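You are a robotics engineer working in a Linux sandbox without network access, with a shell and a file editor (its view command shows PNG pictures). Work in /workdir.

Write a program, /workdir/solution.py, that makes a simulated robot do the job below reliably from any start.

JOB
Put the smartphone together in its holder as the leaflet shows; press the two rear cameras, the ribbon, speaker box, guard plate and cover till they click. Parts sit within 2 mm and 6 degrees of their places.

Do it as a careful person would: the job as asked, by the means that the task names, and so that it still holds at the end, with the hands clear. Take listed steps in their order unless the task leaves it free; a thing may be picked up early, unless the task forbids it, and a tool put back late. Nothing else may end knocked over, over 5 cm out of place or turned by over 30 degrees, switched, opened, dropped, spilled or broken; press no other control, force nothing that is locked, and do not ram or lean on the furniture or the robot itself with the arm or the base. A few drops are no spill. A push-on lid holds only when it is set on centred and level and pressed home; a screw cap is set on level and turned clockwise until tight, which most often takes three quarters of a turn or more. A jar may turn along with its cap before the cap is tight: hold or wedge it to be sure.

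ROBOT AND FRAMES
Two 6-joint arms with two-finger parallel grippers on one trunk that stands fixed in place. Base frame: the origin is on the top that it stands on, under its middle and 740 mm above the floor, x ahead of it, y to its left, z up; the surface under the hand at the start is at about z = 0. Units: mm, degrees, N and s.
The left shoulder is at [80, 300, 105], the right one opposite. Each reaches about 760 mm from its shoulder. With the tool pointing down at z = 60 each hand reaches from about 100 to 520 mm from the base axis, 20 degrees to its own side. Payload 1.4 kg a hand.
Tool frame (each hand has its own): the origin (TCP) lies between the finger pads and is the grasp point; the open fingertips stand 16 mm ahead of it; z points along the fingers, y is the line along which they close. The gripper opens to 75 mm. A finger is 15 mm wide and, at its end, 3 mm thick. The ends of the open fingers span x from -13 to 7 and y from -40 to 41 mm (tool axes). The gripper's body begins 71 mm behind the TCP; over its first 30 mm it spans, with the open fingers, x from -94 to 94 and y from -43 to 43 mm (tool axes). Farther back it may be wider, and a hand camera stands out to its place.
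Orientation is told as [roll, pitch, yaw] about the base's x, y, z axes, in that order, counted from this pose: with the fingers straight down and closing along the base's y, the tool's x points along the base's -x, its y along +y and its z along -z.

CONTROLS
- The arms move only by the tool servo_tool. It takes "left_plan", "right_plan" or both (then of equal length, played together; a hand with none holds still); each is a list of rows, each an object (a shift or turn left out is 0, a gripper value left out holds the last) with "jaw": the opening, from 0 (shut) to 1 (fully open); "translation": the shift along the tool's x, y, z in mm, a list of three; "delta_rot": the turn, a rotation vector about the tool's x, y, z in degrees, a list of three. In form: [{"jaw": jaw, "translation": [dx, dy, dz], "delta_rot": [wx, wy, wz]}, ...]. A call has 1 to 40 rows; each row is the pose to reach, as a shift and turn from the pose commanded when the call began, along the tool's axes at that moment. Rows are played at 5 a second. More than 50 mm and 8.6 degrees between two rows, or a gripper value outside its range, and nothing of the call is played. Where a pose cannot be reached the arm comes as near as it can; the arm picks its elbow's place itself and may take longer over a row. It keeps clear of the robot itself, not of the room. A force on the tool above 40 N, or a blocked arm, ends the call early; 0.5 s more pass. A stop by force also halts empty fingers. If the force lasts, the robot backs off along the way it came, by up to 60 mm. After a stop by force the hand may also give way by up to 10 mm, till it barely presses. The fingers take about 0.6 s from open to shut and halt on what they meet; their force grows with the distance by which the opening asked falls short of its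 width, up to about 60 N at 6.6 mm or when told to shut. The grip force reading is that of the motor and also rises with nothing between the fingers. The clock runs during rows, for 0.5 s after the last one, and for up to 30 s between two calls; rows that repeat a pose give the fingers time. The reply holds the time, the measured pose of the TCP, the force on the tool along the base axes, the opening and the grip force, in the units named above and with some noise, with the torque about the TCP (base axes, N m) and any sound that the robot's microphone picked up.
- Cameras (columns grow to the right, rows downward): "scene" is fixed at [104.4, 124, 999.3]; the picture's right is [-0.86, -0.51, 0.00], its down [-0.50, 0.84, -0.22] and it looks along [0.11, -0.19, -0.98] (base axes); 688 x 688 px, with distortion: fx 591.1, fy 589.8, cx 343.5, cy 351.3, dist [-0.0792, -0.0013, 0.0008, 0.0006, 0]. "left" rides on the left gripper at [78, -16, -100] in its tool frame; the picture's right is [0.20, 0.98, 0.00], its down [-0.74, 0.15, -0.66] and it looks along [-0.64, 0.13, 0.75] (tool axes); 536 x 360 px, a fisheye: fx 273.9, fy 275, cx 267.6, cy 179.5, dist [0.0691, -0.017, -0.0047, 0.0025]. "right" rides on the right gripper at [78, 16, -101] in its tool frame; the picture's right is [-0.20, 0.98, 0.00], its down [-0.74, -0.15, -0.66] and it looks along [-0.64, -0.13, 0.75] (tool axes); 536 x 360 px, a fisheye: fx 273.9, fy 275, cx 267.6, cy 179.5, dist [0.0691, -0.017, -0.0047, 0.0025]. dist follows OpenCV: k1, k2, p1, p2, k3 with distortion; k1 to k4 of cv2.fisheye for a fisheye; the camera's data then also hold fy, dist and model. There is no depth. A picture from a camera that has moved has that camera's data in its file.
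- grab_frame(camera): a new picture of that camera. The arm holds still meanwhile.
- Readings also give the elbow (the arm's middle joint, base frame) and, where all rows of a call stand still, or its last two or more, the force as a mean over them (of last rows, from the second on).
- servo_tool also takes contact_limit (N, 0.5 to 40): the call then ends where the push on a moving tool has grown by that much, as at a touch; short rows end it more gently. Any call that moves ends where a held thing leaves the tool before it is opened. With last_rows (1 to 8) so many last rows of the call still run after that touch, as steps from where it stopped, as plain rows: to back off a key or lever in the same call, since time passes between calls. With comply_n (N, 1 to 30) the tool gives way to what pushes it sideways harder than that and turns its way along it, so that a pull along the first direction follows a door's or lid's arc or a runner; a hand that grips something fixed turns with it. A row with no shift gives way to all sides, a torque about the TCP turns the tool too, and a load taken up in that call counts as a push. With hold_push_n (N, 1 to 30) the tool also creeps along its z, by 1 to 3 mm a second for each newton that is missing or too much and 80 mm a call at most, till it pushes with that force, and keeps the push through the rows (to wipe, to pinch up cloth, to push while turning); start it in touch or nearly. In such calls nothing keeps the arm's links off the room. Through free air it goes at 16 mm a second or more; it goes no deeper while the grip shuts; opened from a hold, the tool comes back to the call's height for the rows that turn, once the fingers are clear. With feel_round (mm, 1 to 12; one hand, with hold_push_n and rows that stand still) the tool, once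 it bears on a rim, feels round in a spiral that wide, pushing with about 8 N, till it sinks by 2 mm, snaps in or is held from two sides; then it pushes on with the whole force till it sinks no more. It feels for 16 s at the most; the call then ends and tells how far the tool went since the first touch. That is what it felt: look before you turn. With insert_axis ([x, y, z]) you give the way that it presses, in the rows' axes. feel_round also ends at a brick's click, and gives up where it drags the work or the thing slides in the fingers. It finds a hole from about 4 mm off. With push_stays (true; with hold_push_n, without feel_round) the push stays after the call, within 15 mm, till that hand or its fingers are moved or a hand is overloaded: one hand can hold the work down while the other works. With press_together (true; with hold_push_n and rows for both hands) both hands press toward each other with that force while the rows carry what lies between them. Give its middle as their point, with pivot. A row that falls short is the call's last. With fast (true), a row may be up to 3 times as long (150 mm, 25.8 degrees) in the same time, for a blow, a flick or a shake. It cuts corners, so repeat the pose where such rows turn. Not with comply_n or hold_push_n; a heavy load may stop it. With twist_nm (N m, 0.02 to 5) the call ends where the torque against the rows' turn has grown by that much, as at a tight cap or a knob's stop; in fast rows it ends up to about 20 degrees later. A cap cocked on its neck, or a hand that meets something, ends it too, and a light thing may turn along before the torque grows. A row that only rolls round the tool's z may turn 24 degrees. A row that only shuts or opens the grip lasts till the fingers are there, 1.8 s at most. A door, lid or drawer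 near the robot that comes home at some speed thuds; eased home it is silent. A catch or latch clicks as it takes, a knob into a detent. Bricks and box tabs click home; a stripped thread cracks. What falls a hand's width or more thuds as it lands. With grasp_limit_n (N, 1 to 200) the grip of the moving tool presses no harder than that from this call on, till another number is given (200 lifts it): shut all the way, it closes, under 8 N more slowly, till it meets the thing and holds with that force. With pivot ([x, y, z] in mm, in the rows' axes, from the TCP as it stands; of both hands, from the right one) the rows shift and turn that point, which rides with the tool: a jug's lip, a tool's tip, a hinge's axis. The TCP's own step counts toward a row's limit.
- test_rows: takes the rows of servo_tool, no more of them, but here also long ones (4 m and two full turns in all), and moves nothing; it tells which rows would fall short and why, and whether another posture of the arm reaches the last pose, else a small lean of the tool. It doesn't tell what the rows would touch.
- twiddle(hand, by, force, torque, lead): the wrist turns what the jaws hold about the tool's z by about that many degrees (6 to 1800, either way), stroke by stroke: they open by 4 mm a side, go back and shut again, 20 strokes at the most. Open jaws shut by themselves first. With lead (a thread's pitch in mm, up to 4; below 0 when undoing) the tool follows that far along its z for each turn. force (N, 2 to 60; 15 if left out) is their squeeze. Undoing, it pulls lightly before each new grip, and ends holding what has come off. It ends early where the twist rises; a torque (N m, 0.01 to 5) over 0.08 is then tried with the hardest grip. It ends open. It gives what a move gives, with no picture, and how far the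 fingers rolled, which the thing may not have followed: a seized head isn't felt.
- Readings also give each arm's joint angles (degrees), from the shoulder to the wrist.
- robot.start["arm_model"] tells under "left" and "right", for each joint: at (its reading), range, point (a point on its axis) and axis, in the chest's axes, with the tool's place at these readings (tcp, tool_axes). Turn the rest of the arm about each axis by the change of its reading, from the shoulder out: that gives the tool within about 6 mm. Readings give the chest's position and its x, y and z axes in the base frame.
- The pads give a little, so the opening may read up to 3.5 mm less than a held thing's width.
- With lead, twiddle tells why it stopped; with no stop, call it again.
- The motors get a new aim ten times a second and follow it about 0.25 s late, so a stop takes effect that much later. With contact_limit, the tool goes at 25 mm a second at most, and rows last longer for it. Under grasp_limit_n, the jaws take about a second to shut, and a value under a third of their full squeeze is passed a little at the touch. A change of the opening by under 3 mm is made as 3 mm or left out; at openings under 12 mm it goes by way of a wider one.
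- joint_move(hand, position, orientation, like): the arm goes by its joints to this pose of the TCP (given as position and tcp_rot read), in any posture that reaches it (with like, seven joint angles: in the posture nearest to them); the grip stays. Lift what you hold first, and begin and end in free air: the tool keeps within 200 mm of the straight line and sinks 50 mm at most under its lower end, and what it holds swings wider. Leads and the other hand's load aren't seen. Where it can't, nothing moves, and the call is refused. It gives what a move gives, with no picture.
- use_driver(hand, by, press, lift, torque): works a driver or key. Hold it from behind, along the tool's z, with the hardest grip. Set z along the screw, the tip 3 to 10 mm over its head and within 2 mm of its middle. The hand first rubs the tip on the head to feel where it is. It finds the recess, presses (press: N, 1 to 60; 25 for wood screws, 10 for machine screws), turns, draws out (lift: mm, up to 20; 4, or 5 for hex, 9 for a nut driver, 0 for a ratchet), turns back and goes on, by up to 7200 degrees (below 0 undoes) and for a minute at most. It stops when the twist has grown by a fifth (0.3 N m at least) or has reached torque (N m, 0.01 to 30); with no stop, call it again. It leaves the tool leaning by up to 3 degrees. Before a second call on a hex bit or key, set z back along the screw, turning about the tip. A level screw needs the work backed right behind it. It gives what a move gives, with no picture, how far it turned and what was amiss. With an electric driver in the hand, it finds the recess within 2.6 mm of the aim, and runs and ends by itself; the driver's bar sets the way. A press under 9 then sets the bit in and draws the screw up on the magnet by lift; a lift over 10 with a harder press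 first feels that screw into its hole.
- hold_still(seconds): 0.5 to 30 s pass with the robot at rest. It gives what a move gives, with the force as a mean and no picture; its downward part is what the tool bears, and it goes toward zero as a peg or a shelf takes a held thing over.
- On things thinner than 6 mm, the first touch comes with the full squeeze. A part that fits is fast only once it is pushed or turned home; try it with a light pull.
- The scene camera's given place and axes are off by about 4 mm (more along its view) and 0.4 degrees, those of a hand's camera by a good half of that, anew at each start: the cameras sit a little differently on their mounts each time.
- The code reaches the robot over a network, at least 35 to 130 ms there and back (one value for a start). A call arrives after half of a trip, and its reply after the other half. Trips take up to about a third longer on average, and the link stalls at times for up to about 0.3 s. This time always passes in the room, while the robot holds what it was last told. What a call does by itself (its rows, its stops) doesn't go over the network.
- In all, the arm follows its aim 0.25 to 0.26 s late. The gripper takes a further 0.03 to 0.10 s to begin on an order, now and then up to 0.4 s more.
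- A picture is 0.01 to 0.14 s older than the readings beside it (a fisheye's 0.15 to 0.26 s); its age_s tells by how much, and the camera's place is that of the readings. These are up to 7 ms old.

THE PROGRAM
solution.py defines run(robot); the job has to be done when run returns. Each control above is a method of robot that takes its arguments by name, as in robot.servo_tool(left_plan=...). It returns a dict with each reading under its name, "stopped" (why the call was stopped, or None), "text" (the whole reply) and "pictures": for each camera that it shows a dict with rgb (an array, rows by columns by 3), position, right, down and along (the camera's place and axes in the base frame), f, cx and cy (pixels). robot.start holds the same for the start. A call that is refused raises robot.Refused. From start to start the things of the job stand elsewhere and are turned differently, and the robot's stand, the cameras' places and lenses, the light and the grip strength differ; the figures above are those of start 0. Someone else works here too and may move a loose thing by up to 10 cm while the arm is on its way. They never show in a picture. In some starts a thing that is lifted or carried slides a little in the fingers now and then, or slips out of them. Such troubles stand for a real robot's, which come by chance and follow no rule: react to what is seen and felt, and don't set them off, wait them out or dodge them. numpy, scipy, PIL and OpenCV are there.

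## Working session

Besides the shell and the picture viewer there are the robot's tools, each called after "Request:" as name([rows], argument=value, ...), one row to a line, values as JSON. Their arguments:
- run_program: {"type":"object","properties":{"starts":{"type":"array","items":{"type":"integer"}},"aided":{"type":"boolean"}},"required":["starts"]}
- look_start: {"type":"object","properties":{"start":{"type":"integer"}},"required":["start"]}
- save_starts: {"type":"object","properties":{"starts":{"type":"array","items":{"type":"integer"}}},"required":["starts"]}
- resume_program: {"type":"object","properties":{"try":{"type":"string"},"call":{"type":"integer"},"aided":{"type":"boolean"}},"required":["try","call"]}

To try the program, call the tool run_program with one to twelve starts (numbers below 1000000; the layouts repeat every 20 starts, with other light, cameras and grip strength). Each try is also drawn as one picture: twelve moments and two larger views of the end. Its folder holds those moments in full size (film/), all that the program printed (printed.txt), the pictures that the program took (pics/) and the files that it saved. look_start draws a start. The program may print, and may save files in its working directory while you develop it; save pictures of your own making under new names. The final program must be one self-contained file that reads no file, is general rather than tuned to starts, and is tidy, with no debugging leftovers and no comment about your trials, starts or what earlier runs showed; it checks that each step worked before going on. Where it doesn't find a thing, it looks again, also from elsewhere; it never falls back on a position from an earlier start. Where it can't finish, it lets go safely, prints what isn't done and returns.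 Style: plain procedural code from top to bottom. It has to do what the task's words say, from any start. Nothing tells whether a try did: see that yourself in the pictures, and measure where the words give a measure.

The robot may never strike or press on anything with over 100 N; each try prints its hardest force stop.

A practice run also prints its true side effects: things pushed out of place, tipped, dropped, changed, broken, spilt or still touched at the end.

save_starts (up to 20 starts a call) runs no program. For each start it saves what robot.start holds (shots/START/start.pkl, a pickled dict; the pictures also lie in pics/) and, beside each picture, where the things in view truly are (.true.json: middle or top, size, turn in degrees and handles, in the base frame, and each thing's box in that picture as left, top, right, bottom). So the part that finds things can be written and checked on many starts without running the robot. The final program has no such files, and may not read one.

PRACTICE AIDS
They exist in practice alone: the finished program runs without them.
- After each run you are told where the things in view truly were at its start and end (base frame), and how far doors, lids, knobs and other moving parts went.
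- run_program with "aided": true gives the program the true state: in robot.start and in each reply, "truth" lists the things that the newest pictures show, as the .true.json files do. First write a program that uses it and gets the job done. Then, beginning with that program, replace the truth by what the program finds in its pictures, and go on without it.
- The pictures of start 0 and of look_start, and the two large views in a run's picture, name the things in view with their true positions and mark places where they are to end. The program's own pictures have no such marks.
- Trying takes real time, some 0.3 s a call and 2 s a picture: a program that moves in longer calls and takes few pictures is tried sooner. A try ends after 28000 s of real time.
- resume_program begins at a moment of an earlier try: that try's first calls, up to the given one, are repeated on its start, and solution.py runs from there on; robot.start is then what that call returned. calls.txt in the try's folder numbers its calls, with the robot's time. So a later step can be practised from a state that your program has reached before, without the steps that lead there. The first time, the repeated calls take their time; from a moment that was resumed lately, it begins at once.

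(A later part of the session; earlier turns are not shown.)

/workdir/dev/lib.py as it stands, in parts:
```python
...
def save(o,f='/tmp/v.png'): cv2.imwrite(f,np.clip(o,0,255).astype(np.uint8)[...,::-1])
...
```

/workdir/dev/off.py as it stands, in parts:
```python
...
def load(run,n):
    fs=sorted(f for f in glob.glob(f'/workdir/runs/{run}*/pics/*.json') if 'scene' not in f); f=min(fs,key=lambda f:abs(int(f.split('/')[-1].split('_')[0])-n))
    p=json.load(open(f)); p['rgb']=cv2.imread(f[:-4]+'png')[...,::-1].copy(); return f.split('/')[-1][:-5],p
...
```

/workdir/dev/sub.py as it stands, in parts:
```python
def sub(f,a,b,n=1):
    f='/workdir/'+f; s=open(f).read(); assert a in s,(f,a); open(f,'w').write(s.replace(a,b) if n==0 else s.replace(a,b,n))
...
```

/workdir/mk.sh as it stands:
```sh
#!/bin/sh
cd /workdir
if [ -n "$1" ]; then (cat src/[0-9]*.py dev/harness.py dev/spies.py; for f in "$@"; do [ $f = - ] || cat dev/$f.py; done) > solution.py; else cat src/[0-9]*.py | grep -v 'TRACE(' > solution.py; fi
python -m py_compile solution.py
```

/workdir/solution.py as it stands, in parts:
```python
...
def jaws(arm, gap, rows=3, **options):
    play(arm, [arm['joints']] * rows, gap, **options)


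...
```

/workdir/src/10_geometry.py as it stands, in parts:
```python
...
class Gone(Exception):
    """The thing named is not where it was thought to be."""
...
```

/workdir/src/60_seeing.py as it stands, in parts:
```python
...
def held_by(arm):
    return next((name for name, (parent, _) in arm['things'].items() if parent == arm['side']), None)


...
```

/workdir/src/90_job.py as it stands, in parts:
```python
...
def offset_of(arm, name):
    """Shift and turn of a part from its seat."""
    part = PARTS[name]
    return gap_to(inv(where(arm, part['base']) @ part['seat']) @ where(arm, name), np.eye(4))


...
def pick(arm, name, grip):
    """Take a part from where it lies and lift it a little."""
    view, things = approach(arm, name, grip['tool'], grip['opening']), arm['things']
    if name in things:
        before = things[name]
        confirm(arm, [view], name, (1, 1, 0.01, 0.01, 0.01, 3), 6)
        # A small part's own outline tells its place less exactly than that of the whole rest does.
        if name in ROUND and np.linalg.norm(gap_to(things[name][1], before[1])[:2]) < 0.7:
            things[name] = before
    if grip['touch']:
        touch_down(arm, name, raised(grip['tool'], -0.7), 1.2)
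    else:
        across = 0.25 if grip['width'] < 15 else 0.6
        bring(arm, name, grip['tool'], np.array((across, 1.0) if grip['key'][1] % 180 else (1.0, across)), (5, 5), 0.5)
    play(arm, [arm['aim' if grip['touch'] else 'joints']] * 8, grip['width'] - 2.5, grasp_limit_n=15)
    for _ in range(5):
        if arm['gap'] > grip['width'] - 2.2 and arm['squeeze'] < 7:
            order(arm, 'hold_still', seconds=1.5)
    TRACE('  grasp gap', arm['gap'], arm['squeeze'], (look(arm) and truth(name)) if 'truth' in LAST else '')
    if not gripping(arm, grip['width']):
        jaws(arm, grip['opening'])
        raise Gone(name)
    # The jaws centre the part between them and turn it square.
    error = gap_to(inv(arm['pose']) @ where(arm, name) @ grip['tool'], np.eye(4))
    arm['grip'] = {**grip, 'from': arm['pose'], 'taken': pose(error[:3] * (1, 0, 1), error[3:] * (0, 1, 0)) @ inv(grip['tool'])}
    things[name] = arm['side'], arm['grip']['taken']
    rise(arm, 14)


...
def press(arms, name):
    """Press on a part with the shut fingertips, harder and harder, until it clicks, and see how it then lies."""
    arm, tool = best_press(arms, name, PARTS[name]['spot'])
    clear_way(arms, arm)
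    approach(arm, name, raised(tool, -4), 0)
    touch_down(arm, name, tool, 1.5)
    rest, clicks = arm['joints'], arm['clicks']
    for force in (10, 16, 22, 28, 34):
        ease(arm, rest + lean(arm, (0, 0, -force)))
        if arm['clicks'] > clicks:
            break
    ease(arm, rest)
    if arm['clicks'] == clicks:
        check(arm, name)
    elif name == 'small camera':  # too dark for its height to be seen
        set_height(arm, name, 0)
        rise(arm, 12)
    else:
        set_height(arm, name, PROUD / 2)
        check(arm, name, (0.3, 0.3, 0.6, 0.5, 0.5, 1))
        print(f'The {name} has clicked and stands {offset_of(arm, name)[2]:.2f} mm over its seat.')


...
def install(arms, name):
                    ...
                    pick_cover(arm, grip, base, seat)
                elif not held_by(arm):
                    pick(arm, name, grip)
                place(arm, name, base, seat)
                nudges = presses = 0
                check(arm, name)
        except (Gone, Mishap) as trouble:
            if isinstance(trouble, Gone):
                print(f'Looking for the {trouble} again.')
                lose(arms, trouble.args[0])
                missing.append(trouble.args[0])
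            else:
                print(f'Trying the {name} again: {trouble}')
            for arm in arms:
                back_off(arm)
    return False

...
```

```bash
cd /workdir && for d in runs/036*; do echo $d; awk '/== /{n=$3} n=="coin" && /plan|held|examined|brought|grasp/' $d/trace.txt | tail -5 | cut -c1-170; done; grep -n "def drop_height" -A22 src/80_planning.py
```

```text
runs/036_start600
[36]   grasp gap 9.0 12.8 TRUE tilt 3 z [12.0, 15.0] yaw 0.0
[41]   held 0.85 [-0.15  0.14  1.34 -1.2  -0.25  0.  ] gap 9.0 TRUE tilt 3 z [24.0, 28.0] yaw 0.0
[65]   brought [ 0.24 -0.15  0.33  0.18 -0.02  0.33] calls 24
[65]   held 0.74 [-0.12  0.14  1.54 -0.52 -0.13  0.  ] gap 9.0 TRUE tilt 3 z [16.0, 20.0] yaw 0.0
[71]   examined 0.72 0.60 [-0.11 -0.07 -0.   -0.15 -0.07  0.  ] TRUE tilt 0 z [11.0, 14.0] yaw 0.0
runs/036_start601
[34]   grasp gap 8.9 12.1 TRUE tilt 0 z [11.0, 14.0] yaw 2.0
[39]   held 0.74 [-0.1   0.06  0.4  -2.14 -0.1   0.  ] gap 8.9 TRUE tilt 0 z [22.0, 25.0] yaw -1.0
[55]   brought [-0.16 -0.23  0.14  0.15  0.09  0.04] calls 16
[55]   held 0.74 [-0.11  0.08  0.62 -1.58 -0.12  0.  ] gap 8.9 TRUE tilt 2 z [16.0, 19.0] yaw 0.0
[61]   examined 0.68 0.57 [-0.13  0.07 -0.   -0.08 -0.01  0.  ] TRUE tilt 0 z [11.0, 14.0] yaw 0.0
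runs/036_start603
[42]   grasp gap 9.0 13.1 TRUE tilt 1 z [12.0, 15.0] yaw -10.0
[47]   held 0.59 [-0.06  0.07  0.79 -0.51 -0.09 -0.  ] gap 9.0 TRUE tilt 2 z [25.0, 28.0] yaw 0.0
[55]   brought [-0.28 -0.18  0.48  0.6  -0.12 -0.18] calls 8
[55]   held 0.65 [-0.05  0.07  0.85 -0.82 -0.06 -0.  ] gap 9.0 TRUE tilt 1 z [16.0, 19.0] yaw 0.0
[61]   examined 0.69 0.61 [-0.04  0.38 -0.02 -0.02 -0.01  0.  ] TRUE tilt 0 z [11.0, 14.0] yaw 0.0
runs/036_start604
[40]   grasp gap 9.0 11.1 TRUE tilt 0 z [11.0, 14.0] yaw 17.0
[45]   held 0.06 [ 0.06  0.01 -0.77 -0.02 -0.03  0.  ] gap 9.0 TRUE tilt 0 z [24.0, 27.0] yaw -1.0
[55]   brought [ 0.17 -0.02  0.23  0.06  0.11 -1.21] calls 10
[55]   held 0.03 [ 0.01 -0.01 -0.17  0.01  0.19  0.  ] gap 9.0 TRUE tilt 0 z [16.0, 19.0] yaw 0.0
[61]   examined 0.75 0.57 [-0.23 -0.09  0.01 -0.05 -0.04  0.  ] TRUE tilt 0 z [11.0, 14.0] yaw 1.0
runs/036_start605
[38]   grasp gap 9.1 12.6 TRUE tilt 5 z [12.0, 16.0] yaw -19.0
[43]   held 0.15 [ 0.07 -0.02  1.65  0.09  1.58 -0.  ] gap 9.1 TRUE tilt 5 z [24.0, 28.0] yaw 0.0
[49]   brought [ 0.01  0.09  0.32  0.54 -0.2  -0.4 ] calls 6
[49]   held 0.15 [ 0.05 -0.01  1.09  0.02  0.65 -0.  ] gap 9.1 TRUE tilt 6 z [16.0, 21.0] yaw 0.0
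[55]   examined 0.81 0.61 [-0.31 -0.16 -0.04 -0.04  0.1   0.  ] TRUE tilt 0 z [11.0, 14.0] yaw 7.0
runs/036_start607
[58]   grasp gap 8.6 35.4 TRUE tilt 4 z [12.0, 15.0] yaw -17.0
[63]   held 0.67 [-0.02  0.05  0.74 -0.81 -0.04 -0.  ] gap 8.6 TRUE tilt 4 z [23.0, 27.0] yaw 1.0
[69]   brought [-0.18 -0.07 -0.25  0.17 -0.01  0.64] calls 6
[69]   held 0.67 [-0.02  0.06  0.84 -0.37 -0.13 -0.  ] gap 8.6 TRUE tilt 4 z [17.0, 21.0] yaw 1.0
[75]   examined 0.73 0.59 [ 0.37 -0.25 -0.   -0.06  0.05  0.  ] TRUE tilt 0 z [11.0, 14.0] yaw 1.0
runs/036_start608
[34]   grasp gap 8.7 19.6 TRUE tilt 6 z [12.0, 16.0] yaw 3.0
[39]   held 0.07 [0.05 0.01 0.75 0.03 0.33 0.  ] gap 8.7 TRUE tilt 6 z [23.0, 27.0] yaw 0.0
[43]   brought [-0.02  0.01 -0.51 -0.06  0.08  1.1 ] calls 4
[43]   held 0.24 [ 0.05 -0.02  1.03  0.05 -0.47 -0.  ] gap 8.7 TRUE tilt 5 z [17.0, 21.0] yaw -1.0
[49]   examined 0.73 0.58 [ 0.14  0.21 -0.03 -0.05  0.08  0.  ] TRUE tilt 0 z [11.0, 14.0] yaw -1.0
runs/036_start610
[38]   grasp gap 8.6 33.1 TRUE tilt 4 z [11.0, 15.0] yaw -30.0
[43]   held 0.43 [ 0.14  0.13  1.49 -0.17  1.71  0.  ] gap 8.6 TRUE tilt 3 z [24.0, 27.0] yaw 1.0
[47]   brought [ 0.11 -0.16  0.14 -0.46  0.07  0.39] calls 4
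[47]   held 0.40 [ 0.11  0.04  1.53 -0.14  0.46  0.  ] gap 8.6 TRUE tilt 3 z [16.0, 20.0] yaw 1.0
[53]   examined 0.73 0.60 [ 0.12  0.33 -0.04 -0.05  0.07  0.  ] TRUE tilt 0 z [11.0, 14.0] yaw 1.0
runs/036_start612
[36]   grasp gap 8.8 12.1 TRUE tilt 7 z [12.0, 17.0] yaw 16.0
[41]   held 0.61 [ 0.03  0.04  0.8  -1.96  0.09  0.  ] gap 8.8 TRUE tilt 8 z [25.0, 29.0] yaw -3.0
[45]   brought [ 0.12  0.12  0.49  0.06 -0.15 -0.43] calls 4
[45]   held 0.58 [ 0.05  0.02  0.73 -0.94  0.11 -0.  ] gap 8.8 TRUE tilt 8 z [17.0, 21.0] yaw -2.0
[51]   examined 0.81 0.64 [-0.13  0.31 -0.01 -0.05  0.06  0.  ] TRUE tilt 0 z [11.0, 14.0] yaw 7.0
runs/036_start614
[35]   grasp gap 8.8 26.8 TRUE tilt 0 z [11.0, 14.0] yaw -8.0
[40]   held 0.07 [-0.    0.02  0.15 -0.02  0.4   0.  ] gap 8.8 TRUE tilt 1 z [23.0, 27.0] yaw 1.0
[50]   brought [-0.04 -0.11 -0.74 -0.06 -0.17  0.01] calls 10
[50]   held 0.06 [ 0.    0.   -0.11 -0.03  0.49  0.  ] gap 8.8 TRUE tilt 0 z [17.0, 20.0] yaw 1.0
[56]   examined 0.73 0.54 [-0.06  0.15  0.01 -0.04 -0.06  0.  ] TRUE tilt 0 z [11.0, 14.0] yaw 1.0
runs/036_start617
[36]   grasp gap 8.8 15.7 TRUE tilt 2 z [12.0, 15.0] yaw 23.0
[41]   held 0.66 [-0.04  0.06  0.74 -0.88 -0.07 -0.  ] gap 8.8 TRUE tilt 1 z [25.0, 28.0] yaw -2.0
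[55]   brought [ 0.03 -0.02 -0.15 -0.41 -0.1  -1.24] calls 14
[55]   held 0.63 [-0.03  0.04  0.66 -1.53 -0.07 -0.  ] gap 8.8 TRUE tilt 1 z [17.0, 20.0] yaw -1.0
[61]   examined 0.73 0.63 [ 0.16  0.27 -0.01 -0.08 -0.01  0.  ] TRUE tilt 0 z [11.0, 14.0] yaw -1.0
runs/036_start618
[34]   grasp gap 9.1 12.8 TRUE tilt 5 z [11.0, 15.0] yaw 8.0
[39]   held 0.61 [-0.06  0.07  0.63 -0.76 -0.06 -0.  ] gap 9.1 TRUE tilt 4 z [23.0, 26.0] yaw 0.0
[63]   brought [ 0.14 -0.05 -0.4  -0.29 -0.22 -0.43] calls 24
[63]   held 0.67 [-0.06  0.06  0.67 -1.61 -0.06 -0.  ] gap 9.1 TRUE tilt 4 z [16.0, 20.0] yaw 0.0
[69]   examined 0.77 0.63 [ 0.23 -0.17 -0.   -0.07 -0.04  0.  ] TRUE tilt 0 z [11.0, 14.0] yaw 1.0
78:def drop_height(arm, name, base, tool, width):
79-    """How high over its seat a part is let go: clear of the catches, and with the fingers clear of all around."""
80-    room = headroom(group(arm, 'holder', name), on_station(arm, base) @ tool, (width, min(width + 4, FULL_GAP)))
81-    return max(2.0 if base == 'holder' else PARTS[name]['drop'], 1.4 - room)
82-
83-
84-def takings(arms, name, failed):
85-    """The arms and grips that can take a part from where it lies, or the one that holds it, each with its cost."""
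86-    options = [(0.0, arm, arm['grip']) for arm in arms if held_by(arm) == name]
87-    options = options or [(strain(arm, name, grip['tool']) + grip['cost'] + 0.3 * arm['parked'], arm, grip)
88-                          for grip in fitted_grips(arms[0], name) for arm in arms]
89-    options = [(cost + 2 * failed.count((arm['side'], grip['key'])), arm, grip) for cost, arm, grip in options]
90-    return sorted((option for option in options if option[0] < np.inf), key=lambda option: option[0])
91-
92-
93-def best_way(options, name, base, seat):
94-    """Of the ways to take a part, the one that best brings it to the pose `seat` on `base`: cost, arm and grip."""
95-    best = np.inf, None, None
96-    for cost, arm, grip in options:
97-        if cost < best[0]:
98-            cost += strain(arm, base, seat @ grip['tool'])
99-        if cost < best[0]:
100-            cost += drop_height(arm, name, base, seat @ grip['tool'], grip['width']) / 2
```

```bash
cd /workdir && cat src/10_geometry.py src/65_finding.py; sed -n 50,150p src/80_planning.py; grep -n "Gone" src/*.py
```

```text
"""Put the smartphone together in its holder, part by part in the leaflet's order.

The arms' readings are too coarse for the job, so the hands are steered by their own cameras: solid models of the
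things are fitted to the edges in each picture, which tells where the fingers stand relative to the work. Each part is
gripped, let go just over its seat, looked at from two sides and, if it has catches, pressed until it is heard to click.
"""
from itertools import islice, product

import cv2
import numpy as np
from scipy.ndimage import gaussian_filter1d
from scipy.optimize import linprog
from scipy.spatial import ConvexHull
from scipy.spatial.transform import Rotation


    """The thing named is not where it was thought to be."""


class Mishap(Exception):
    """A step did not work."""


# ---------------------------------------------------------------- poses


def pose(shift=(0, 0, 0), turn=(0, 0, 0)):
    """4 x 4 pose from a shift (mm) and a rotation vector (degrees)."""
    T = np.eye(4)
    T[:3, :3] = cv2.Rodrigues(np.radians(np.array(turn, float)))[0]
    T[:3, 3] = shift
    return T


def flat(x, y, z=0.0, yaw=0.0):
    return pose((x, y, z), (0, 0, yaw))


def inv(T):
    return np.linalg.inv(T)


def apply(T, points):
    return np.asarray(points, float) @ T[:3, :3].T + T[:3, 3]


def turn_of(T):
    return np.degrees(cv2.Rodrigues(T[:3, :3].copy())[0].ravel())


def gap_to(A, B):
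    """Shift and turn, along the outer axes, that take pose B to pose A."""
    return np.r_[A[:3, 3] - B[:3, 3], turn_of(A @ inv(B))]


def yaw_of(T):
    return np.degrees(np.arctan2(T[1, 0], T[0, 0]))


def tilt_of(T):
    return np.degrees(np.arccos(np.clip(T[2, 2], -1, 1)))


def wrap(angle, period=360):
    return (angle + period / 2) % period - period / 2


# ---------------------------------------------------------------- solid models


def solid(corners, colour, side=None, rims=()):
    """A convex solid: its planes, bounding ball, colours and the outlines worth tracking.

    A colour with a fourth number, 1, is that of a metal, which may look much brighter or darker."""
    corners, top = np.array(corners, float), np.r_[colour, 0.0][:4]
    middle = (corners.min(0) + corners.max(0)) / 2
    return {'planes': np.unique(ConvexHull(corners).equations.round(6), axis=0), 'middle': middle,
            'radius': np.linalg.norm(corners - middle, axis=1).max(), 'rims': rims, 'top': top,
            'side': top * (0.6, 0.6, 0.6, 1) if side is None else np.r_[side, 0.0][:4]}


def prism(outline, z0, z1, colour, side=None):
    foot, top = (np.c_[outline, np.full(len(outline), z)] for z in (z0, z1))
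    return [solid(np.r_[foot, top], colour, side, (top, foot) if z1 - z0 > 0.7 else (top,))]


def box(x0, x1, y0, y1, z0, z1, colour, side=None):
    return prism([(x0, y0), (x1, y0), (x1, y1), (x0, y1)], z0, z1, colour, side)


def block(width, depth, z0, z1, colour, side=None, x=0, y=0):
    return box(x - width / 2, x + width / 2, y - depth / 2, y + depth / 2, z0, z1, colour, side)


def disc(x, y, radius, z0, z1, colour, side=None):
    a = np.arange(20) * np.pi / 10
    return prism(np.c_[x + radius * np.cos(a), y + radius * np.sin(a)], z0, z1, colour, side)


def rounded(width, depth, radius):
    a = np.radians([90 * k + b for k in range(4) for b in (0, 22.5, 45, 67.5, 90)])
    signs = np.repeat([(1, 1), (-1, 1), (-1, -1), (1, -1)], 5, axis=0)
    return signs * (width / 2 - radius, depth / 2 - radius) + radius * np.c_[np.cos(a), np.sin(a)]


def clipped(width, depth, cut, corner):
    """A rectangle with one corner (0 to 3, counter-clockwise from -x, -y) cut off."""
    points = np.roll([(-1, -1), (1, -1), (1, 1), (-1, 1)], -corner, axis=0) * (width / 2, depth / 2)
    ends = [points[0] + cut * np.sign(points[k] - points[0]) for k in (3, 1)]
    return np.r_[ends, points[1:]]


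def ring(outer, inner, z0, z1, colour, side=None):
    n = len(outer)
    return [s for k in range(n) for s in prism([outer[k], outer[(k + 1) % n], inner[(k + 1) % n], inner[k]], z0, z1, colour, side)]


def pocket(x, y, width, depth, wall, z0, z1, colour, side=None):
    signs = np.array([(-1, -1), (1, -1), (1, 1), (-1, 1)])
    inner = signs * (width / 2, depth / 2) + (x, y)
    return ring(inner + signs * wall, inner, z0, z1, colour, side)


def model(solids, spacing):
    """Solids together with points, about `spacing` apart, along their outlines."""
    points, tangents = [], []
    for rim in (rim for s in solids for rim in s['rims']):
        for a, b in zip(rim, np.roll(rim, -1, axis=0)):
            length = np.linalg.norm(b - a)
            if length >= 1.7 or len(rim) >= 10:
                n = max(1, int((length - 1) / spacing))
                points += [a + (b - a) * (k + 1) / (n + 1) for k in range(n)]
                tangents += [(b - a) / length] * n
    return {'solids': solids, 'points': np.array(points), 'tangents': np.array(tangents)}


# ---------------------------------------------------------------- finding things

TABLE = flat(300, -100), (250, 550)  # middle and half sides of the part of the table that the arms can reach
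FARTHEST = 385  # while looking about, the hand stays this side of the tall things at the table's back
STATIONS = ('small rest', 'holder', 'rear cover', 'large rest')


def upright(T):
    return flat(T[0, 3], T[1, 3], 0, yaw_of(T))


def overlook(arms, spot, height):
    """Hold a hand over a spot of the table, or as near to it as it safely gets. Returns that arm and its picture."""
    spot = min(spot[0], FARTHEST), spot[1]
    arm = min(arms, key=lambda arm: from_foot(arm, flat(*spot)) + 200 * arm['parked'] - 2000 * bool(held_by(arm)))
    clear_way(arms, arm)
    x, y = arm['points'][0, :2]
    above = flat(*spot, height, np.degrees(np.arctan2(spot[1] - y, spot[0] - x))) @ DOWN
    travel(arm, drawn_to(arm, above, np.clip(from_foot(arm, above) + 15, 200, 420)), None if held_by(arm) else FULL_GAP)
    return arm, look(arm)


def spot_station(arms, station, spot, half):
    """Look for a station within `half` mm of a spot and, if it is there, tell both arms its pose."""
    arm, view = overlook(arms, spot, 115)
    best, last = (0.0, None), arm['sees'].get(station)
    starts = [T @ flat(0, 0, 0, yaw) for T in search(view, group(arm, station), flat(*spot[:2]), (half, half), 2) for yaw in (0, 180)]
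    for seen, share in filter(None, (locate({**arm, 'sees': {station: T}}, view, station, 12, 0.65) for T in starts)):
        merit = share if last is None else share - abs(wrap(yaw_of(seen) - yaw_of(last))) / 900
        middle = project(view['lens'], apply(inv(view['camera']), seen[:3, 3]))
        if merit > best[0] and in_picture(view, middle) and tilt_of(seen) < 25 and abs(seen[2, 3]) < 40:
            best = merit, seen
    if best[1] is not None:
        for each in arms:
            each['sees'][station] = best[1] if each is arm else upright(best[1])
    return best[1] is not None


def lying_pose(bodies, name, T):
    """How a part comes to lie on the bodies when it is let down from the pose T."""
    points = SHAPES[name]['points']
    half, low = abs(points[:, :2]).max(0) - 0.7, points[:, 2].min()
    grid = np.array([(x, y, 0) for x in np.linspace(-1, 1, 11) for y in np.linspace(-1, 1, 11)])
    sole, hollow = grid * np.r_[half, 0], 5.5 * (name == 'rear cover') * (abs(grid).max(1) < 1)
    ground = 50 - height_over(bodies, apply(upright(T), sole) + (0, 0, 50)) - hollow
    z, dx, dy = linprog((1, 0, 0), -np.c_[np.ones(len(sole)), sole[:, :2]], -ground, bounds=[(0, 50), (-1, 1), (-1, 1)]).x
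    return upright(T) @ pose((0, 0, z - low), np.degrees(np.arctan((dy, -dx, 0))))


def outside(arm, station, point):
    """Level distance of a point from a station."""
    beyond = abs(apply(inv(where(arm, station)), point)[:2]) - abs(SHAPES[station]['points'][:, :2]).max(0)
    return np.linalg.norm(np.maximum(beyond, 0))


def guesses(arm, view, name, near, spot, half):
    """Ways in which a loose part may lie within `half` mm of a spot: a station, and the part's pose on it."""
    area, eye = where(arm, near[0]) @ flat(*apply(inv(where(arm, near[0])), spot)[:2]), view['camera'][:3, 3]
    if 'holder' in near:
        yield 'holder', on_station(arm, PARTS[name]['base']) @ raised(PARTS[name]['seat'], 1)
    for ground, height in [(WOOD, 0), (GREY, 5)] + [(DIM, 14), (BLUE, 10)] * ('holder' in near):
        for T in search(view, [(SHAPES[name], np.eye(4))], area @ flat(0, 0, height), (half, half), 4, ground):
            station = min(near, key=lambda s: outside(arm, s, T[:3, 3]))
            bodies, to_station = group(arm, station), inv(where(arm, station))
            ray = apply(to_station, eye + np.linspace(1.15, 0.85, 120)[:, None] * (T[:3, 3] - eye))
            point = ray[np.flatnonzero(np.r_[True, height_over(bodies, ray[1:]) < 0])[-1]]
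            for yaw in [yaw_of(arm['sees'][name])] if name in ROUND else yaw_of(T) + np.array([0, 90, 180, 270]):
                yield station, lying_pose(bodies, name, flat(*point, yaw + yaw_of(to_station)))


def recognise(arm, view, name, spot, half):
    """The best match for a loose part within `half` mm of a spot: its merit, up to 2, its pose and the station by it."""
    things, spot = arm['things'], np.r_[spot[:2], 0]
    near = [s for s in STATIONS if s not in things and s != name and outside(arm, s, spot) < half + 70]
    near = sorted((s for s in near if sight(arm, view, s, 12)), key=lambda s: outside(arm, s, spot))
    best, tried, doubt = (0, None, None), [], 1.5 + abs(SHAPES[name]['points']).max() / 12
    for station, lying in guesses(arm, view, name, near, spot, half) if near else ():
        if any((abs(gap_to(lying, other)) < (1, 1, 1, 9, 9, 4)).all() for other in tried) or any(
                np.linalg.norm(gap_to(lying, other)[:2]) < 4 and lying[2, 3] > other[2, 3]
                for body, other in group(arm, station) if abs(body['points']).max() < 8):
            continue
        tried.append(lying)
        trial = {**arm, 'things': {**things, name: (station, lying)}}
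        seen, share = track(trial, [view], name, station, (doubt, doubt, doubt / 3, 3, 3, 6), 3.5 * doubt)
        put(trial, name, seen)
        turned = abs(wrap(yaw_of(seen) - yaw_of(arm['sees'][name])))
        merit = share + likeness(trial, view, name) - turned / 1200 if share > 0.35 else 0
        if merit > best[0]:
            best = merit, seen, station
    return best


def spot_part(arms, name, spot, half, least):
    """Look for a loose part within `half` mm of a spot and, if it shows with a merit of `least`, record how it lies."""
    arm, view = overlook(arms, spot, 80)
    merit, T, station = recognise(arm, view, name, spot, half)
    if merit < least:
        return False
    put(arm, name, T, station)
    try:
        travel(arm, flat(*T[:3, 3] + (0, 0, 30 + TIP), yaw_of(arm['pose'] @ DOWN)) @ DOWN)
        examine(arm, name, (1, 1, 0.5, 2, 2, 4))
    except Gone:
        del arm['things'][name]
        return False
    return True


def places_to_look(arms, name):
    """Spots at which to look for a thing, and how far round them: where it was last seen, where the scene camera
    seems to show it, and then all over the table."""
    last = arms[0]['sees'].get(name)
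    if last is not None:
        yield last[:3, 3], 130 if name in STATIONS else 70
    if name not in STATIONS:
        yield apply(where(arms[0], ON_REST[name][0]), ON_REST[name][1]), 70
        for angle in np.radians((0, 90, 180, 270)):
            yield last[:2, 3] + 75 * np.array([np.cos(angle), np.sin(angle)]), 70
    if abs(SHAPES[name]['points']).max() > 20:
        for arm in arms:
            park(arm)
        picture = arms[0]['robot'].grab_frame(camera='scene')['pictures']['scene']
        for T in search(view_of(picture, camera_pose(picture)), group(arms[0], name), *TABLE, 3):
            yield T[:3, 3], 60
    step = 200 if name in STATIONS else 120
    spots = [(x, y) for x in range(180, 450, step) for y in range(-560, 480, step)]
    for spot in sorted(spots, key=lambda spot: np.linalg.norm(spot - (TABLE[0] if last is None else last)[:2, 3]))[:14]:
        yield spot, 0.65 * step


def find(arms, name):
    """Find a station, or a part that has gone astray. False if it is nowhere to be seen."""
    loose = name in PARTS and name in arms[0]['sees']
    for least, count in (1.1, 6 * loose), (0.75, None):
        for spot, half in islice(places_to_look(arms, name), count):
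            if name in STATIONS and spot_station(arms, name, spot, half) or loose and spot_part(arms, name, spot, half, least):
                return True
    return False


def lose(arms, name):
    """Record that a thing is no longer where it was thought to be."""
    last = upright(where(min(arms, key=lambda arm: arm['parked']), name))
    arms[0]['things'].pop(name, None)
    for arm in arms:
        arm['sees'][name] = last



def fitted_grips(arm, name):
    """The ways to hold a part where it lies now: the fingers go no deeper than what lies round it lets them."""
    if name not in arm['things'] or name in ON_REST and np.linalg.norm(gap_to(on_station(arm, name), flat(*ON_REST[name][1]))[:3]) < 3:
        return grips_of(name)
    bodies, T, grips = group(arm, lineage(arm, name)[-1], name), on_station(arm, name), []
    points = SHAPES[name]['points']
    seems_sunk = np.clip(-np.percentile(height_over(bodies, apply(T, points * (1, 1, 0))), 20), 0, 1.5)
    for grip in grips_of(name):
        opening = min(grip['width'] + 5, FULL_GAP)
        room = headroom(bodies, T @ grip['tool'], (grip['width'], opening))
        lift = 0.5 - room if room < 1.5 else 0
        if lift + PARTS[name]['tips'] < points[:, 2].max() + seems_sunk - 0.8:
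            grips.append({**grip, 'tool': raised(grip['tool'], lift), 'opening': opening, 'touch': room < 1.5,
                          'cost': grip['cost'] + 2 * max(0, lift)})
    return grips


def strain(arm, base, target):
    """How hard it is for the arm to work at `target`, a pose on `base`; infinite where it can't."""
    T = upright(where(arm, lineage(arm, base)[-1])) @ on_station(arm, base) @ target
    other_foot = arm['points'][0, :2] * (1, -1)
    if from_foot(arm, T) > 540 or np.linalg.norm(T[:2, 3] - other_foot) < 190:
        return np.inf
    spare = min(leeway(arm, inverse(arm, raised(T, height))) for height in (0, 12))
    return np.inf if spare < -2 else (12 / (spare - 2) if spare > 3 else 24 - 4 * spare) + (from_foot(arm, T) / 400) ** 2


def drop_height(arm, name, base, tool, width):
    """How high over its seat a part is let go: clear of the catches, and with the fingers clear of all around."""
    room = headroom(group(arm, 'holder', name), on_station(arm, base) @ tool, (width, min(width + 4, FULL_GAP)))
    return max(2.0 if base == 'holder' else PARTS[name]['drop'], 1.4 - room)


def takings(arms, name, failed):
    """The arms and grips that can take a part from where it lies, or the one that holds it, each with its cost."""
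    options = [(0.0, arm, arm['grip']) for arm in arms if held_by(arm) == name]
    options = options or [(strain(arm, name, grip['tool']) + grip['cost'] + 0.3 * arm['parked'], arm, grip)
                          for grip in fitted_grips(arms[0], name) for arm in arms]
    options = [(cost + 2 * failed.count((arm['side'], grip['key'])), arm, grip) for cost, arm, grip in options]
    return sorted((option for option in options if option[0] < np.inf), key=lambda option: option[0])


def best_way(options, name, base, seat):
    """Of the ways to take a part, the one that best brings it to the pose `seat` on `base`: cost, arm and grip."""
    best = np.inf, None, None
    for cost, arm, grip in options:
        if cost < best[0]:
            cost += strain(arm, base, seat @ grip['tool'])
        if cost < best[0]:
            cost += drop_height(arm, name, base, seat @ grip['tool'], grip['width']) / 2
        if cost < best[0]:
            best = cost, arm, grip
    return best


def free_spots(arm, name):
    """Poses on the table beside the holder, in the holder's axes, where a part can lie with room for the fingers."""
    others = [(station, abs(SHAPES[station]['points']).max(0)[:2] + 14) for station in STATIONS if station != name]
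    for spot in (flat(x, y, 0, yaw) for x in (0, -70, 70) for y in (-125, 125) for yaw in range(0, 360, 30)):
        T = where(arm, 'holder') @ spot
        outline = apply(T, SHAPES[name]['points'])
        if np.linalg.norm(T[:2, 3]) > 150 and not any(
                (abs(apply(inv(where(arm, station)), outline)[:, :2]) < half).all(1).any() for station, half in others):
            yield raised(spot, -SHAPES[name]['points'][:, 2].min())


def plan(arms, name, failed):
    """Arm, grip, and the pose on a thing that a part goes to next: its seat or, where no hand can turn it far
    enough in one go, a spot on the table from which it is taken anew. None if no hand can get at it."""
    part, options = PARTS[name], takings(arms, name, failed)
    cost, arm, grip = best_way(options, name, part['base'], part['seat'])
    stuck = sum(failed.count((each['side'], each['grip']['key'])) for each in arms if held_by(each))
    best = cost + 5 * max(0, stuck - 1), arm, grip, part['base'], part['seat']
    detour = 2 if part['tips'] > 0 else 7  # thin parts are hard to take from the table
    for spot in free_spots(arms[0], name) if best[0] > 10 + detour else ():
        cost, arm, grip = best_way(options, name, 'holder', spot)
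        cost += detour
        if cost + 4 < best[0]:
            later = [{**each, 'things': {**each['things'], name: ('holder', spot)}} for each in arms]
            cost += best_way(takings(later, name, []), name, part['base'], part['seat'])[0]
            if cost < best[0]:
                best = cost, arm, grip, 'holder', spot
    return best[1:] if best[0] < np.inf else None


def best_press(arms, name, spot):
    """The arm and the tool's pose on a part with which it is best pressed at a spot."""
    options = []
    for arm in arms:
        for yaw in range(0, 360, 45):
            if name == 'guard plate' and yaw % 180 == 0:
                continue  # the thin rim of its pocket would lie along the slit between the fingertips and could wedge there
            tool = flat(*spot, yaw) @ DOWN @ pose((-1.35, 0, -TIP))
            turn = np.linalg.norm(gap_to(where(arm, name) @ tool, arm['pose'])[3:])
            room = headroom(group(arm, 'holder', name), on_station(arm, name) @ tool, (0,), 1)
            options.append((strain(arm, name, tool) + 2 * arm['parked'] + turn / 120 + 3 * max(0, 1 - room), arm, tool))
    return min(options, key=lambda option: option[0])[1:]


src/10_geometry.py:17:class Gone(Exception):
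src/40_arms.py:107:    Raises Gone if the held part slips out, and Mishap if the move is cut short in any other way."""
src/40_arms.py:124:            raise Gone(held_by(arm))
src/50_moves.py:105:        except (Mishap, Gone):
src/60_seeing.py:109:    """Take a picture and update the pose of the station that `base` belongs to. Raises Gone if it is gone."""
src/60_seeing.py:112:        raise Gone(station)
src/60_seeing.py:153:    """Update the pose of a part from pictures. Raises Gone if it isn't there."""
src/60_seeing.py:158:        raise Gone(name)
src/65_finding.py:103:    except Gone:
src/90_job.py:48:        raise Gone(name)
src/90_job.py:163:                    raise Gone(name)
src/90_job.py:174:        except (Gone, Mishap) as trouble:
src/90_job.py:175:            if isinstance(trouble, Gone):
src/90_job.py:211:        except (Gone, Mishap):
```

```bash
cd /workdir && python - <<'E'
import json,glob
fs=sorted(glob.glob(f'runs/042_start813/pics/*.json'))
print(' '.join(f.split('/')[-1][:5]+':%d,%d,%d'%tuple(json.load(open(f))['position']) for f in fs if 'scene' not in f)[:3400])
E
```

```text
000_l:322,279,216 000_r:322,-280,224 003_l:145,399,230 007_r:147,-397,229 011_r:180,-76,215 017_r:179,-277,215 023_r:304,-257,216 030_r:181,-76,214 033_r:147,-469,213 035_r:253,-563,170 038_r:252,-564,144 040_r:254,-562,131 042_r:251,-561,131 045_r:251,-562,131 050_r:285,-270,168 052_r:285,-273,142 055_r:285,-271,133 057_r:282,-271,134 059_r:285,-271,133 062_r:284,-271,134 064_r:284,-271,134 066_r:284,-271,134 069_r:284,-271,134 073_r:285,-271,145 076_r:203,-304,158 079_r:239,-109,163 081_r:241,-111,138 084_r:239,-112,128 086_r:239,-111,127 088_r:240,-111,127 093_r:236,-304,165 096_r:232,-302,138 098_r:231,-305,126 100_r:232,-306,127 103_r:234,-306,126 105_r:234,-306,126 109_r:233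,-307,137 112_r:168,-233,155 114_r:218,-61,165 117_r:217,-61,140 119_r:217,-60,127 121_r:219,-61,127 124_r:217,-61,128 126_r:217,-60,127 128_r:218,-61,128 130_r:219,-61,128 135_r:215,-302,163 138_r:216,-302,137 140_r:217,-306,126 142_r:215,-309,126 144_r:216,-309,125 147_r:217,-308,125 149_r:216,-309,126 153_r:217,-309,137 156_r:153,-234,156 158_r:231,-437,165 160_r:229,-437,140 163_r:231,-437,130 165_r:228,-436,130 172_r:158,-432,180 174_r:147,-415,158 176_r:236,-442,158 179_r:120,-443,165 181_r:120,-439,137 183_r:120,-440,126 185_r:121,-440,126 190_r:169,-331,163 192_r:165,-331,137 194_r:167,-333,134 196_r:167,-333,134 198_r:166,-333,134 201_r:167,-333,134 203_r:167,-333,134 207_r:168,-334,145 209_r:224,-268,155 212_r:203,20,167 214_r:209,23,143 216_r:207,23,131 218_r:209,21,131 220_r:209,22,131 225_r:167,-231,165 227_r:162,-230,138 229_r:164,-231,133 231_r:164,-231,132 235_r:164,-232,144 238_r:228,-165,156 240_r:194,-167,163 242_r:195,-168,140 244_r:192,-169,127 246_r:193,-170,127 249_r:194,-170,127 253_r:249,-321,165 255_r:247,-321,138 257_r:247,-324,127 259_r:246,-324,126 261_r:246,-325,127 266_r:246,-325,138 268_r:184,-251,158 270_r:188,-225,170 272_r:189,-225,146 274_r:189,-224,137 281_r:165,-99,170 283_r:164,-101,140 285_r:160,-101,131 287_r:161,-102,130 292_r:247,-306,165 294_r:247,-306,139 296_r:246,-305,130 298_r:247,-305,130 300_r:246,-306,130 305_r:246,-306,141 307_r:182,-235,157 309_r:189,-208,170 311_r:190,-207,146 313_r:187,-207,137 318_r:188,-208,145 321_r:257,-145,157 323_r:294,-492,168 325_r:297,-490,143 327_r:298,-490,132 329_r:296,-489,132 337_r:240,-426,180 339_r:194,-481,153 341_r:169,-574,154 343_r:185,-494,164 345_r:185,-493,141 347_r:186,-493,127 352_r:168,-284,164 354_r:166,-282,140 356_r:171,-286,134 358_r:171,-285,134 360_r:171,-285,134 364_r:170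,-285,145 366_r:231,-219,157 368_r:125,-468,167 371_r:126,-473,139 373_r:126,-473,127 375_r:125,-472,127 377_r:126,-473,127 381_r:240,-264,168 383_r:241,-266,143 385_r:242,-268,136 387_r:243,-269,136 389_r:242,-268,137 394_r:242,-268,148 396_r:158,-256,165 398_r:180,-234,170 400_r:180,-233,144 402_r:181,-233,136 408_r:181,-233,145 411_r:272,-233,161 413_r:238,-53,167 415_r:240,-52,141 417_r:241,-50,127 419_r:240,-50,129 423_r:158,-222,169 425_r:158,-220,143 427_r:159,-219,133 430_r:159,-219,134 432_r:160,-219,134 434_r:159,-220,134 436_r:159,-219,134 440_r:159,-220,145 442_r:220,-153,160 444_r:192,-171,171 446_r:194,-172,146 448_r:194,-171,138 455_r:194,-171,148 457_r:157,-248,162 459_r:187,-508,170 461_r:188,-507,142 463_r:187,-505,130 467_r:266,-272,167 469_r:269,-273,144 471_r:269,-272,135 476_r:269,-272,146 478_r:189,-306,162 480_r:209,-282,167 482_r:212,-282,143 484_r:211,-282,135 490_r:2
```

```bash
cd /workdir && python - <<'E'
from PIL import Image
W=Image.new('RGB',(536*3,360*3))
for i,n in enumerate('165 172 174 329 337 339 318 408 455'.split()):
    W.paste(Image.open(f'runs/042_start813/pics/{n}_right.png'),(536*(i%3),360*(i//3)))
W.save('/tmp/a.png')
E
```

```text
(no output)
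```

View /tmp/a.png

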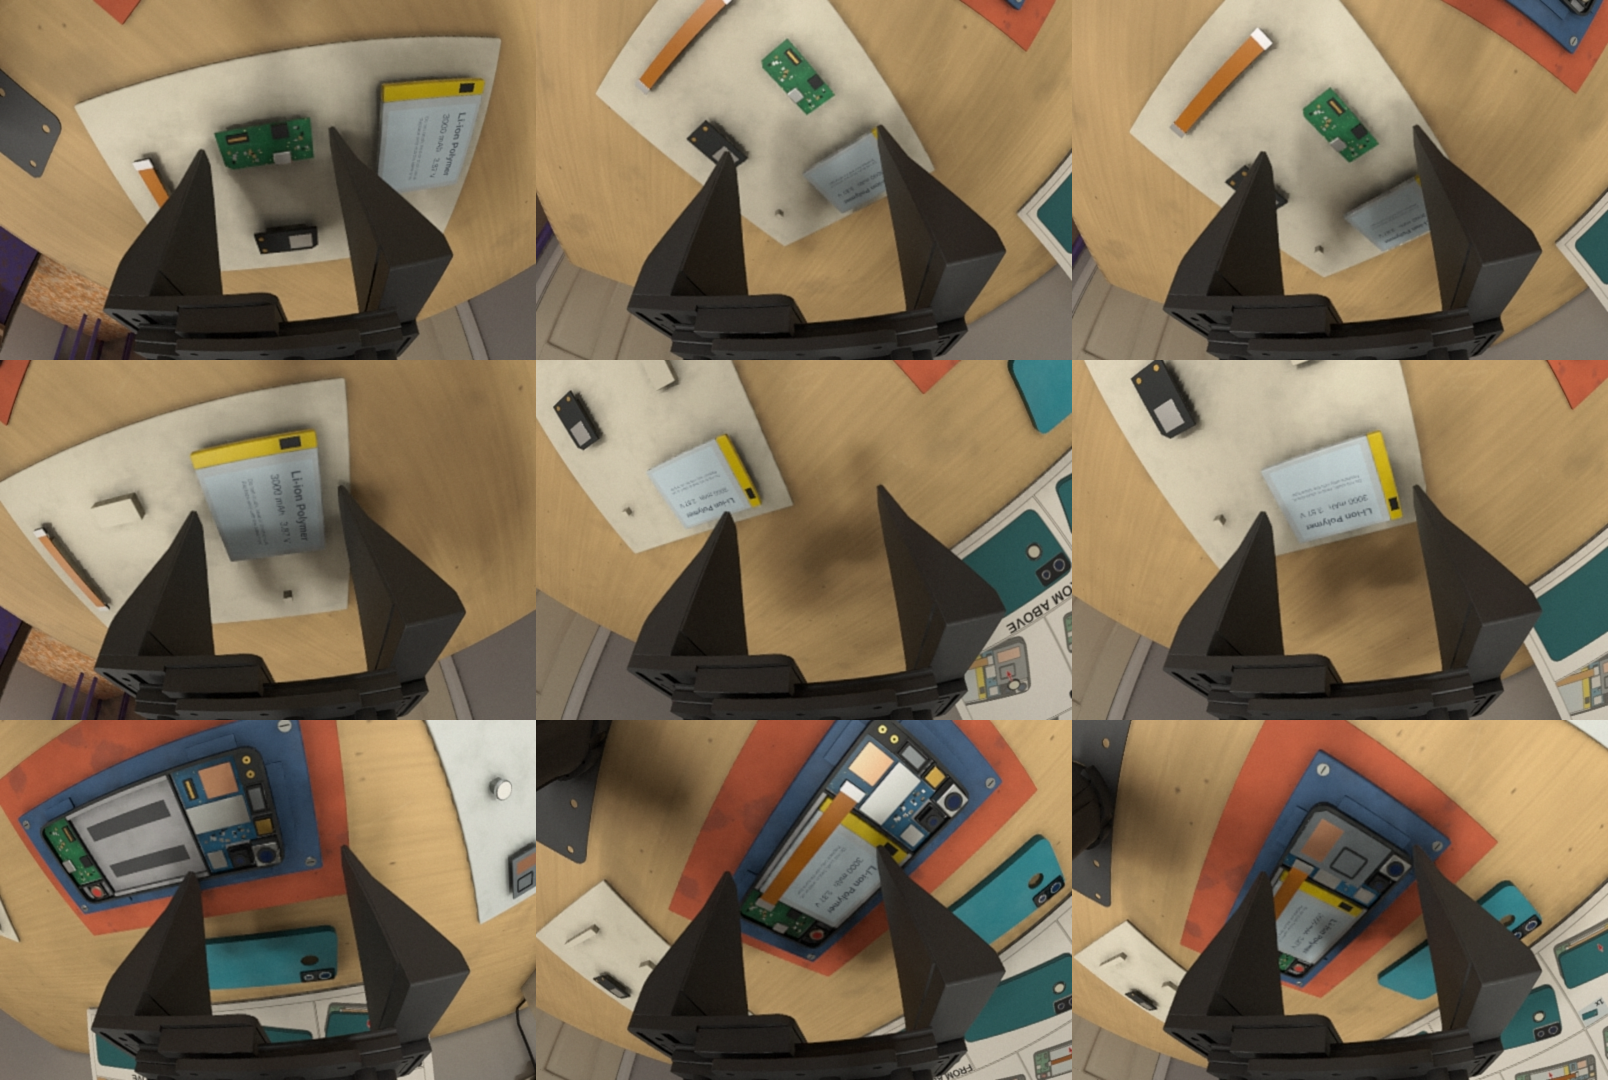

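```bash
cd /workdir && python - <<'E'
import sys; sys.path.insert(0,'dev')
from sub import *
sub('src/10_geometry.py','"""The thing named is not where it was thought to be."""','"""A thing is not where it was thought to be. The arguments are its name and what shows that."""')
sub('src/10_geometry.py','''gripped, let go just over its seat, looked at from two sides and, if it has catches, pressed until it is heard to click.
''','''gripped, let go just over its seat and looked at from two sides. If it has catches, it is pressed until it is heard to
click and seen to stay down.
''')
sub('src/40_arms.py','raise Gone(held_by(arm))',"raise Gone(held_by(arm), 'has left the fingers')")
sub('src/60_seeing.py','raise Gone(station)',"raise Gone(station, 'is not seen in its place')")
sub('src/60_seeing.py','raise Gone(name)',"raise Gone(name, 'is not seen in its place')")
f='src/90_job.py'
sub(f,'''        jaws(arm, grip['opening'])
        raise Gone(name)''','''        jaws(arm, grip['opening'])
        raise Gone(name, 'was not gripped')''')
sub(f,'''                    raise Gone(name)''','''                    raise Gone(name, 'seems to lie where no hand gets at it')''')
sub(f,'''print(f'Looking for the {trouble} again.')''','''print('The {} {}; looking for it again.'.format(*trouble.args))''')
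sub(f,'''        print(f'The {name} has clicked and stands {offset_of(arm, name)[2]:.2f} mm over its seat.')
''','')
E
./mk.sh; grep -n -i "truth\|LAST\|trace\|start [0-9]\|pickle\|open(" solution.py; python -m pyflakes solution.py 2>&1 | head; awk 'length>140' solution.py | wc -l; wc -l solution.py; sed -n '/^# -* the job/,$p' solution.py | sed -n 75,185p
(python dev/mock.py 12 only:coin,guard,reader slip:coin pop:guard > /tmp/m1.txt 2>&1 & python dev/mock.py 6 only:small\ cam,speaker\ box,cover mute:speaker\ box move:cover:30,-20,10 > /tmp/m2.txt 2>&1; wait); tail -n 6 /tmp/m1.txt;  tail -n 6 /tmp/m2.txt
```

```text
393:    best, last, rng = np.zeros((1, 6)), merits.shape[1] - 1, np.random.default_rng(0)
396:        k = np.clip(np.rint(tries @ J.T / edges['step']).astype(int) + last // 2, 0, last)
978:    best, last = (0.0, None), arm['sees'].get(station)
981:        merit = share if last is None else share - abs(wrap(yaw_of(seen) - yaw_of(last))) / 900
1062:    """Spots at which to look for a thing, and how far round them: where it was last seen, where the scene camera
1064:    last = arms[0]['sees'].get(name)
1065:    if last is not None:
1066:        yield last[:3, 3], 130 if name in STATIONS else 70
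1070:            yield last[:2, 3] + 75 * np.array([np.cos(angle), np.sin(angle)]), 70
1079:    for spot in sorted(spots, key=lambda spot: np.linalg.norm(spot - (TABLE[0] if last is None else last)[:2, 3]))[:14]:
1095:    last = upright(where(min(arms, key=lambda arm: arm['parked']), name))
1098:        arm['sees'][name] = last
1345:    """Update the pose of the held part, which may ride up, tip or slide between the jaws, from the last picture."""
python3.13: No module named pyflakes
0
1548 solution.py
    jaws(arm, min(width + 4, FULL_GAP), 4)
    arm['things'][name] = base, raised(seat, PROUD if base != 'holder' and PARTS[name]['spot'] else 0)


def check(arm, name, spread=None):
    """Draw the hand back from a part and see how it lies."""
    rise(arm, 12)
    jaws(arm, FULL_GAP)
    examine(arm, name, spread or (1, 1, 0.25 if PARTS[name]['spot'] else 0.1, 0.5, 0.5, 3))


def press(arms, name):
    """Press on a part with the shut fingertips, harder and harder, until it clicks, and see how it then lies."""
    arm, tool = best_press(arms, name, PARTS[name]['spot'])
    clear_way(arms, arm)
    approach(arm, name, raised(tool, -4), 0)
    touch_down(arm, name, tool, 1.5)
    rest, clicks = arm['joints'], arm['clicks']
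    for force in (10, 16, 22, 28, 34):
        ease(arm, rest + lean(arm, (0, 0, -force)))
        if arm['clicks'] > clicks:
            break
    ease(arm, rest)
    if arm['clicks'] == clicks:
        check(arm, name)
    elif name == 'small camera':  # too dark for its height to be seen
        set_height(arm, name, 0)
        rise(arm, 12)
    else:
        set_height(arm, name, PROUD / 2)
        check(arm, name, (0.3, 0.3, 0.6, 0.5, 0.5, 1))


def nudge(arms, name):
    """Set a finger on a part that lies beside its seat or has caught on its rim, and draw it in."""
    offset = offset_of(arms[0], name)
    top = 50 - height_over([(SHAPES[name], np.eye(4))], np.array([(x, y, 50.0) for x in (-2, 0, 2) for y in (-2, 0, 2)])).min()
    arm, tool = best_press(arms, name, (0, 0, top))
    clear_way(arms, arm)
    approach(arm, name, raised(tool, -4), 0)
    touch_down(arm, name, tool, 1.5)
    distance, rest, start = np.linalg.norm(offset[:2]), arm['joints'], apply(arm['pose'], (0, 0, TIP))
    way = -where(arm, 'frame')[:3, :3] @ np.r_[offset[:2], 0] / max(distance, 0.3)
    twist = np.clip(offset[5], -8, 8) * np.sign(forward(arm, rest)[1][5, 5])
    ease(arm, rest + lean(arm, (0, 0, -1.5)))
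    ease(arm, rest + lean(arm, 3 * way - (0, 0, 1.5)) - np.r_[np.zeros(5), twist], 8)
    ease(arm, arm['joints'])
    moved = apply(arm['pose'], (0, 0, TIP))[:2] - start[:2]
    if distance > np.linalg.norm(moved) + 2:
        put(arm, name, flat(*moved) @ where(arm, name))
    else:
        seat = where(arm, PARTS[name]['base']) @ PARTS[name]['seat']
        put(arm, name, seat @ pose(offset[:3] * (0.3, 0.3, bool(PARTS[name]['spot']))))
    check(arm, name)


def install(arms, name):
    """Bring a part from wherever it lies to its seat, and press it home if it must click. True once that is so."""
    part, things, size = PARTS[name], arms[0]['things'], abs(SHAPES[name]['points']).max(0)[:2]
    missing, tried, nudges, presses = [], [], 0, 0
    clicks_before = clicks_doubted = sum(arm['clicks'] for arm in arms)
    for _ in range(24):
        try:
            while missing:
                if not find(arms, missing[-1]):
                    return False
                missing.pop()
            offset = offset_of(arms[0], name)[[0, 1, 5]] if lineage(arms[0], name)[-1] == 'holder' else np.full(3, np.inf)
            off, clicks = max(stray(offset, size), abs(offset[2]) / 6), sum(arm['clicks'] for arm in arms)
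            if part['spot'] and clicks > clicks_doubted and off < 3 and offset_of(arms[0], name)[2] > 0.55:
                # It has clicked but stands high. If it is home after all, another press brings no click.
                clicks_doubted = clicks
                press(arms, name)
            elif (clicks > clicks_before and off < 3) if part['spot'] else off < (1.1 if nudges else 0.8):
                put(arms[0], name, where(arms[0], name), part['base'])
                set_height(arms[0], name, 0)
                return True
            elif part['spot'] and off < 1.5 and presses <= nudges:
                press(arms, name)
                presses += 1
            elif off < 3 and nudges < 2 or off < np.inf and nudges < 6 and not takings(arms, name, tried):
                nudges += 1
                nudge(arms, name)
            else:
                way = plan(arms, name, tried)
                if way is None:
                    raise Gone(name, 'seems to lie where no hand gets at it')
                arm, grip, base, seat = way
                tried.append((arm['side'], grip['key']))
                clear_way(arms, arm)
                if name == 'rear cover' and not held_by(arm):
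                    pick_cover(arm, grip, base, seat)
                elif not held_by(arm):
                    pick(arm, name, grip)
                place(arm, name, base, seat)
                nudges = presses = 0
                check(arm, name)
        except (Gone, Mishap) as trouble:
            if isinstance(trouble, Gone):
                print('The {} {}; looking for it again.'.format(*trouble.args))
                lose(arms, trouble.args[0])
                missing.append(trouble.args[0])
            else:
                print(f'Trying the {name} again: {trouble}')
            for arm in arms:
                back_off(arm)
    return False


def survey(arms):
    """Find the hand cameras' places on the hands, and the stations on the table. True if all were found."""
   mock: landed coin motor [ 372.79 -266.23    4.      0.      0.    -81.39]
The coin motor has left the fingers; looking for it again.
The phone is put together.
real s 70 cpu 71 calls 131 sim 155.9999999999997
The rear cover is not seen in its place; looking for it again.
The phone is put together.
real s 68 cpu 69 calls 135 sim 152.79999999999987
```

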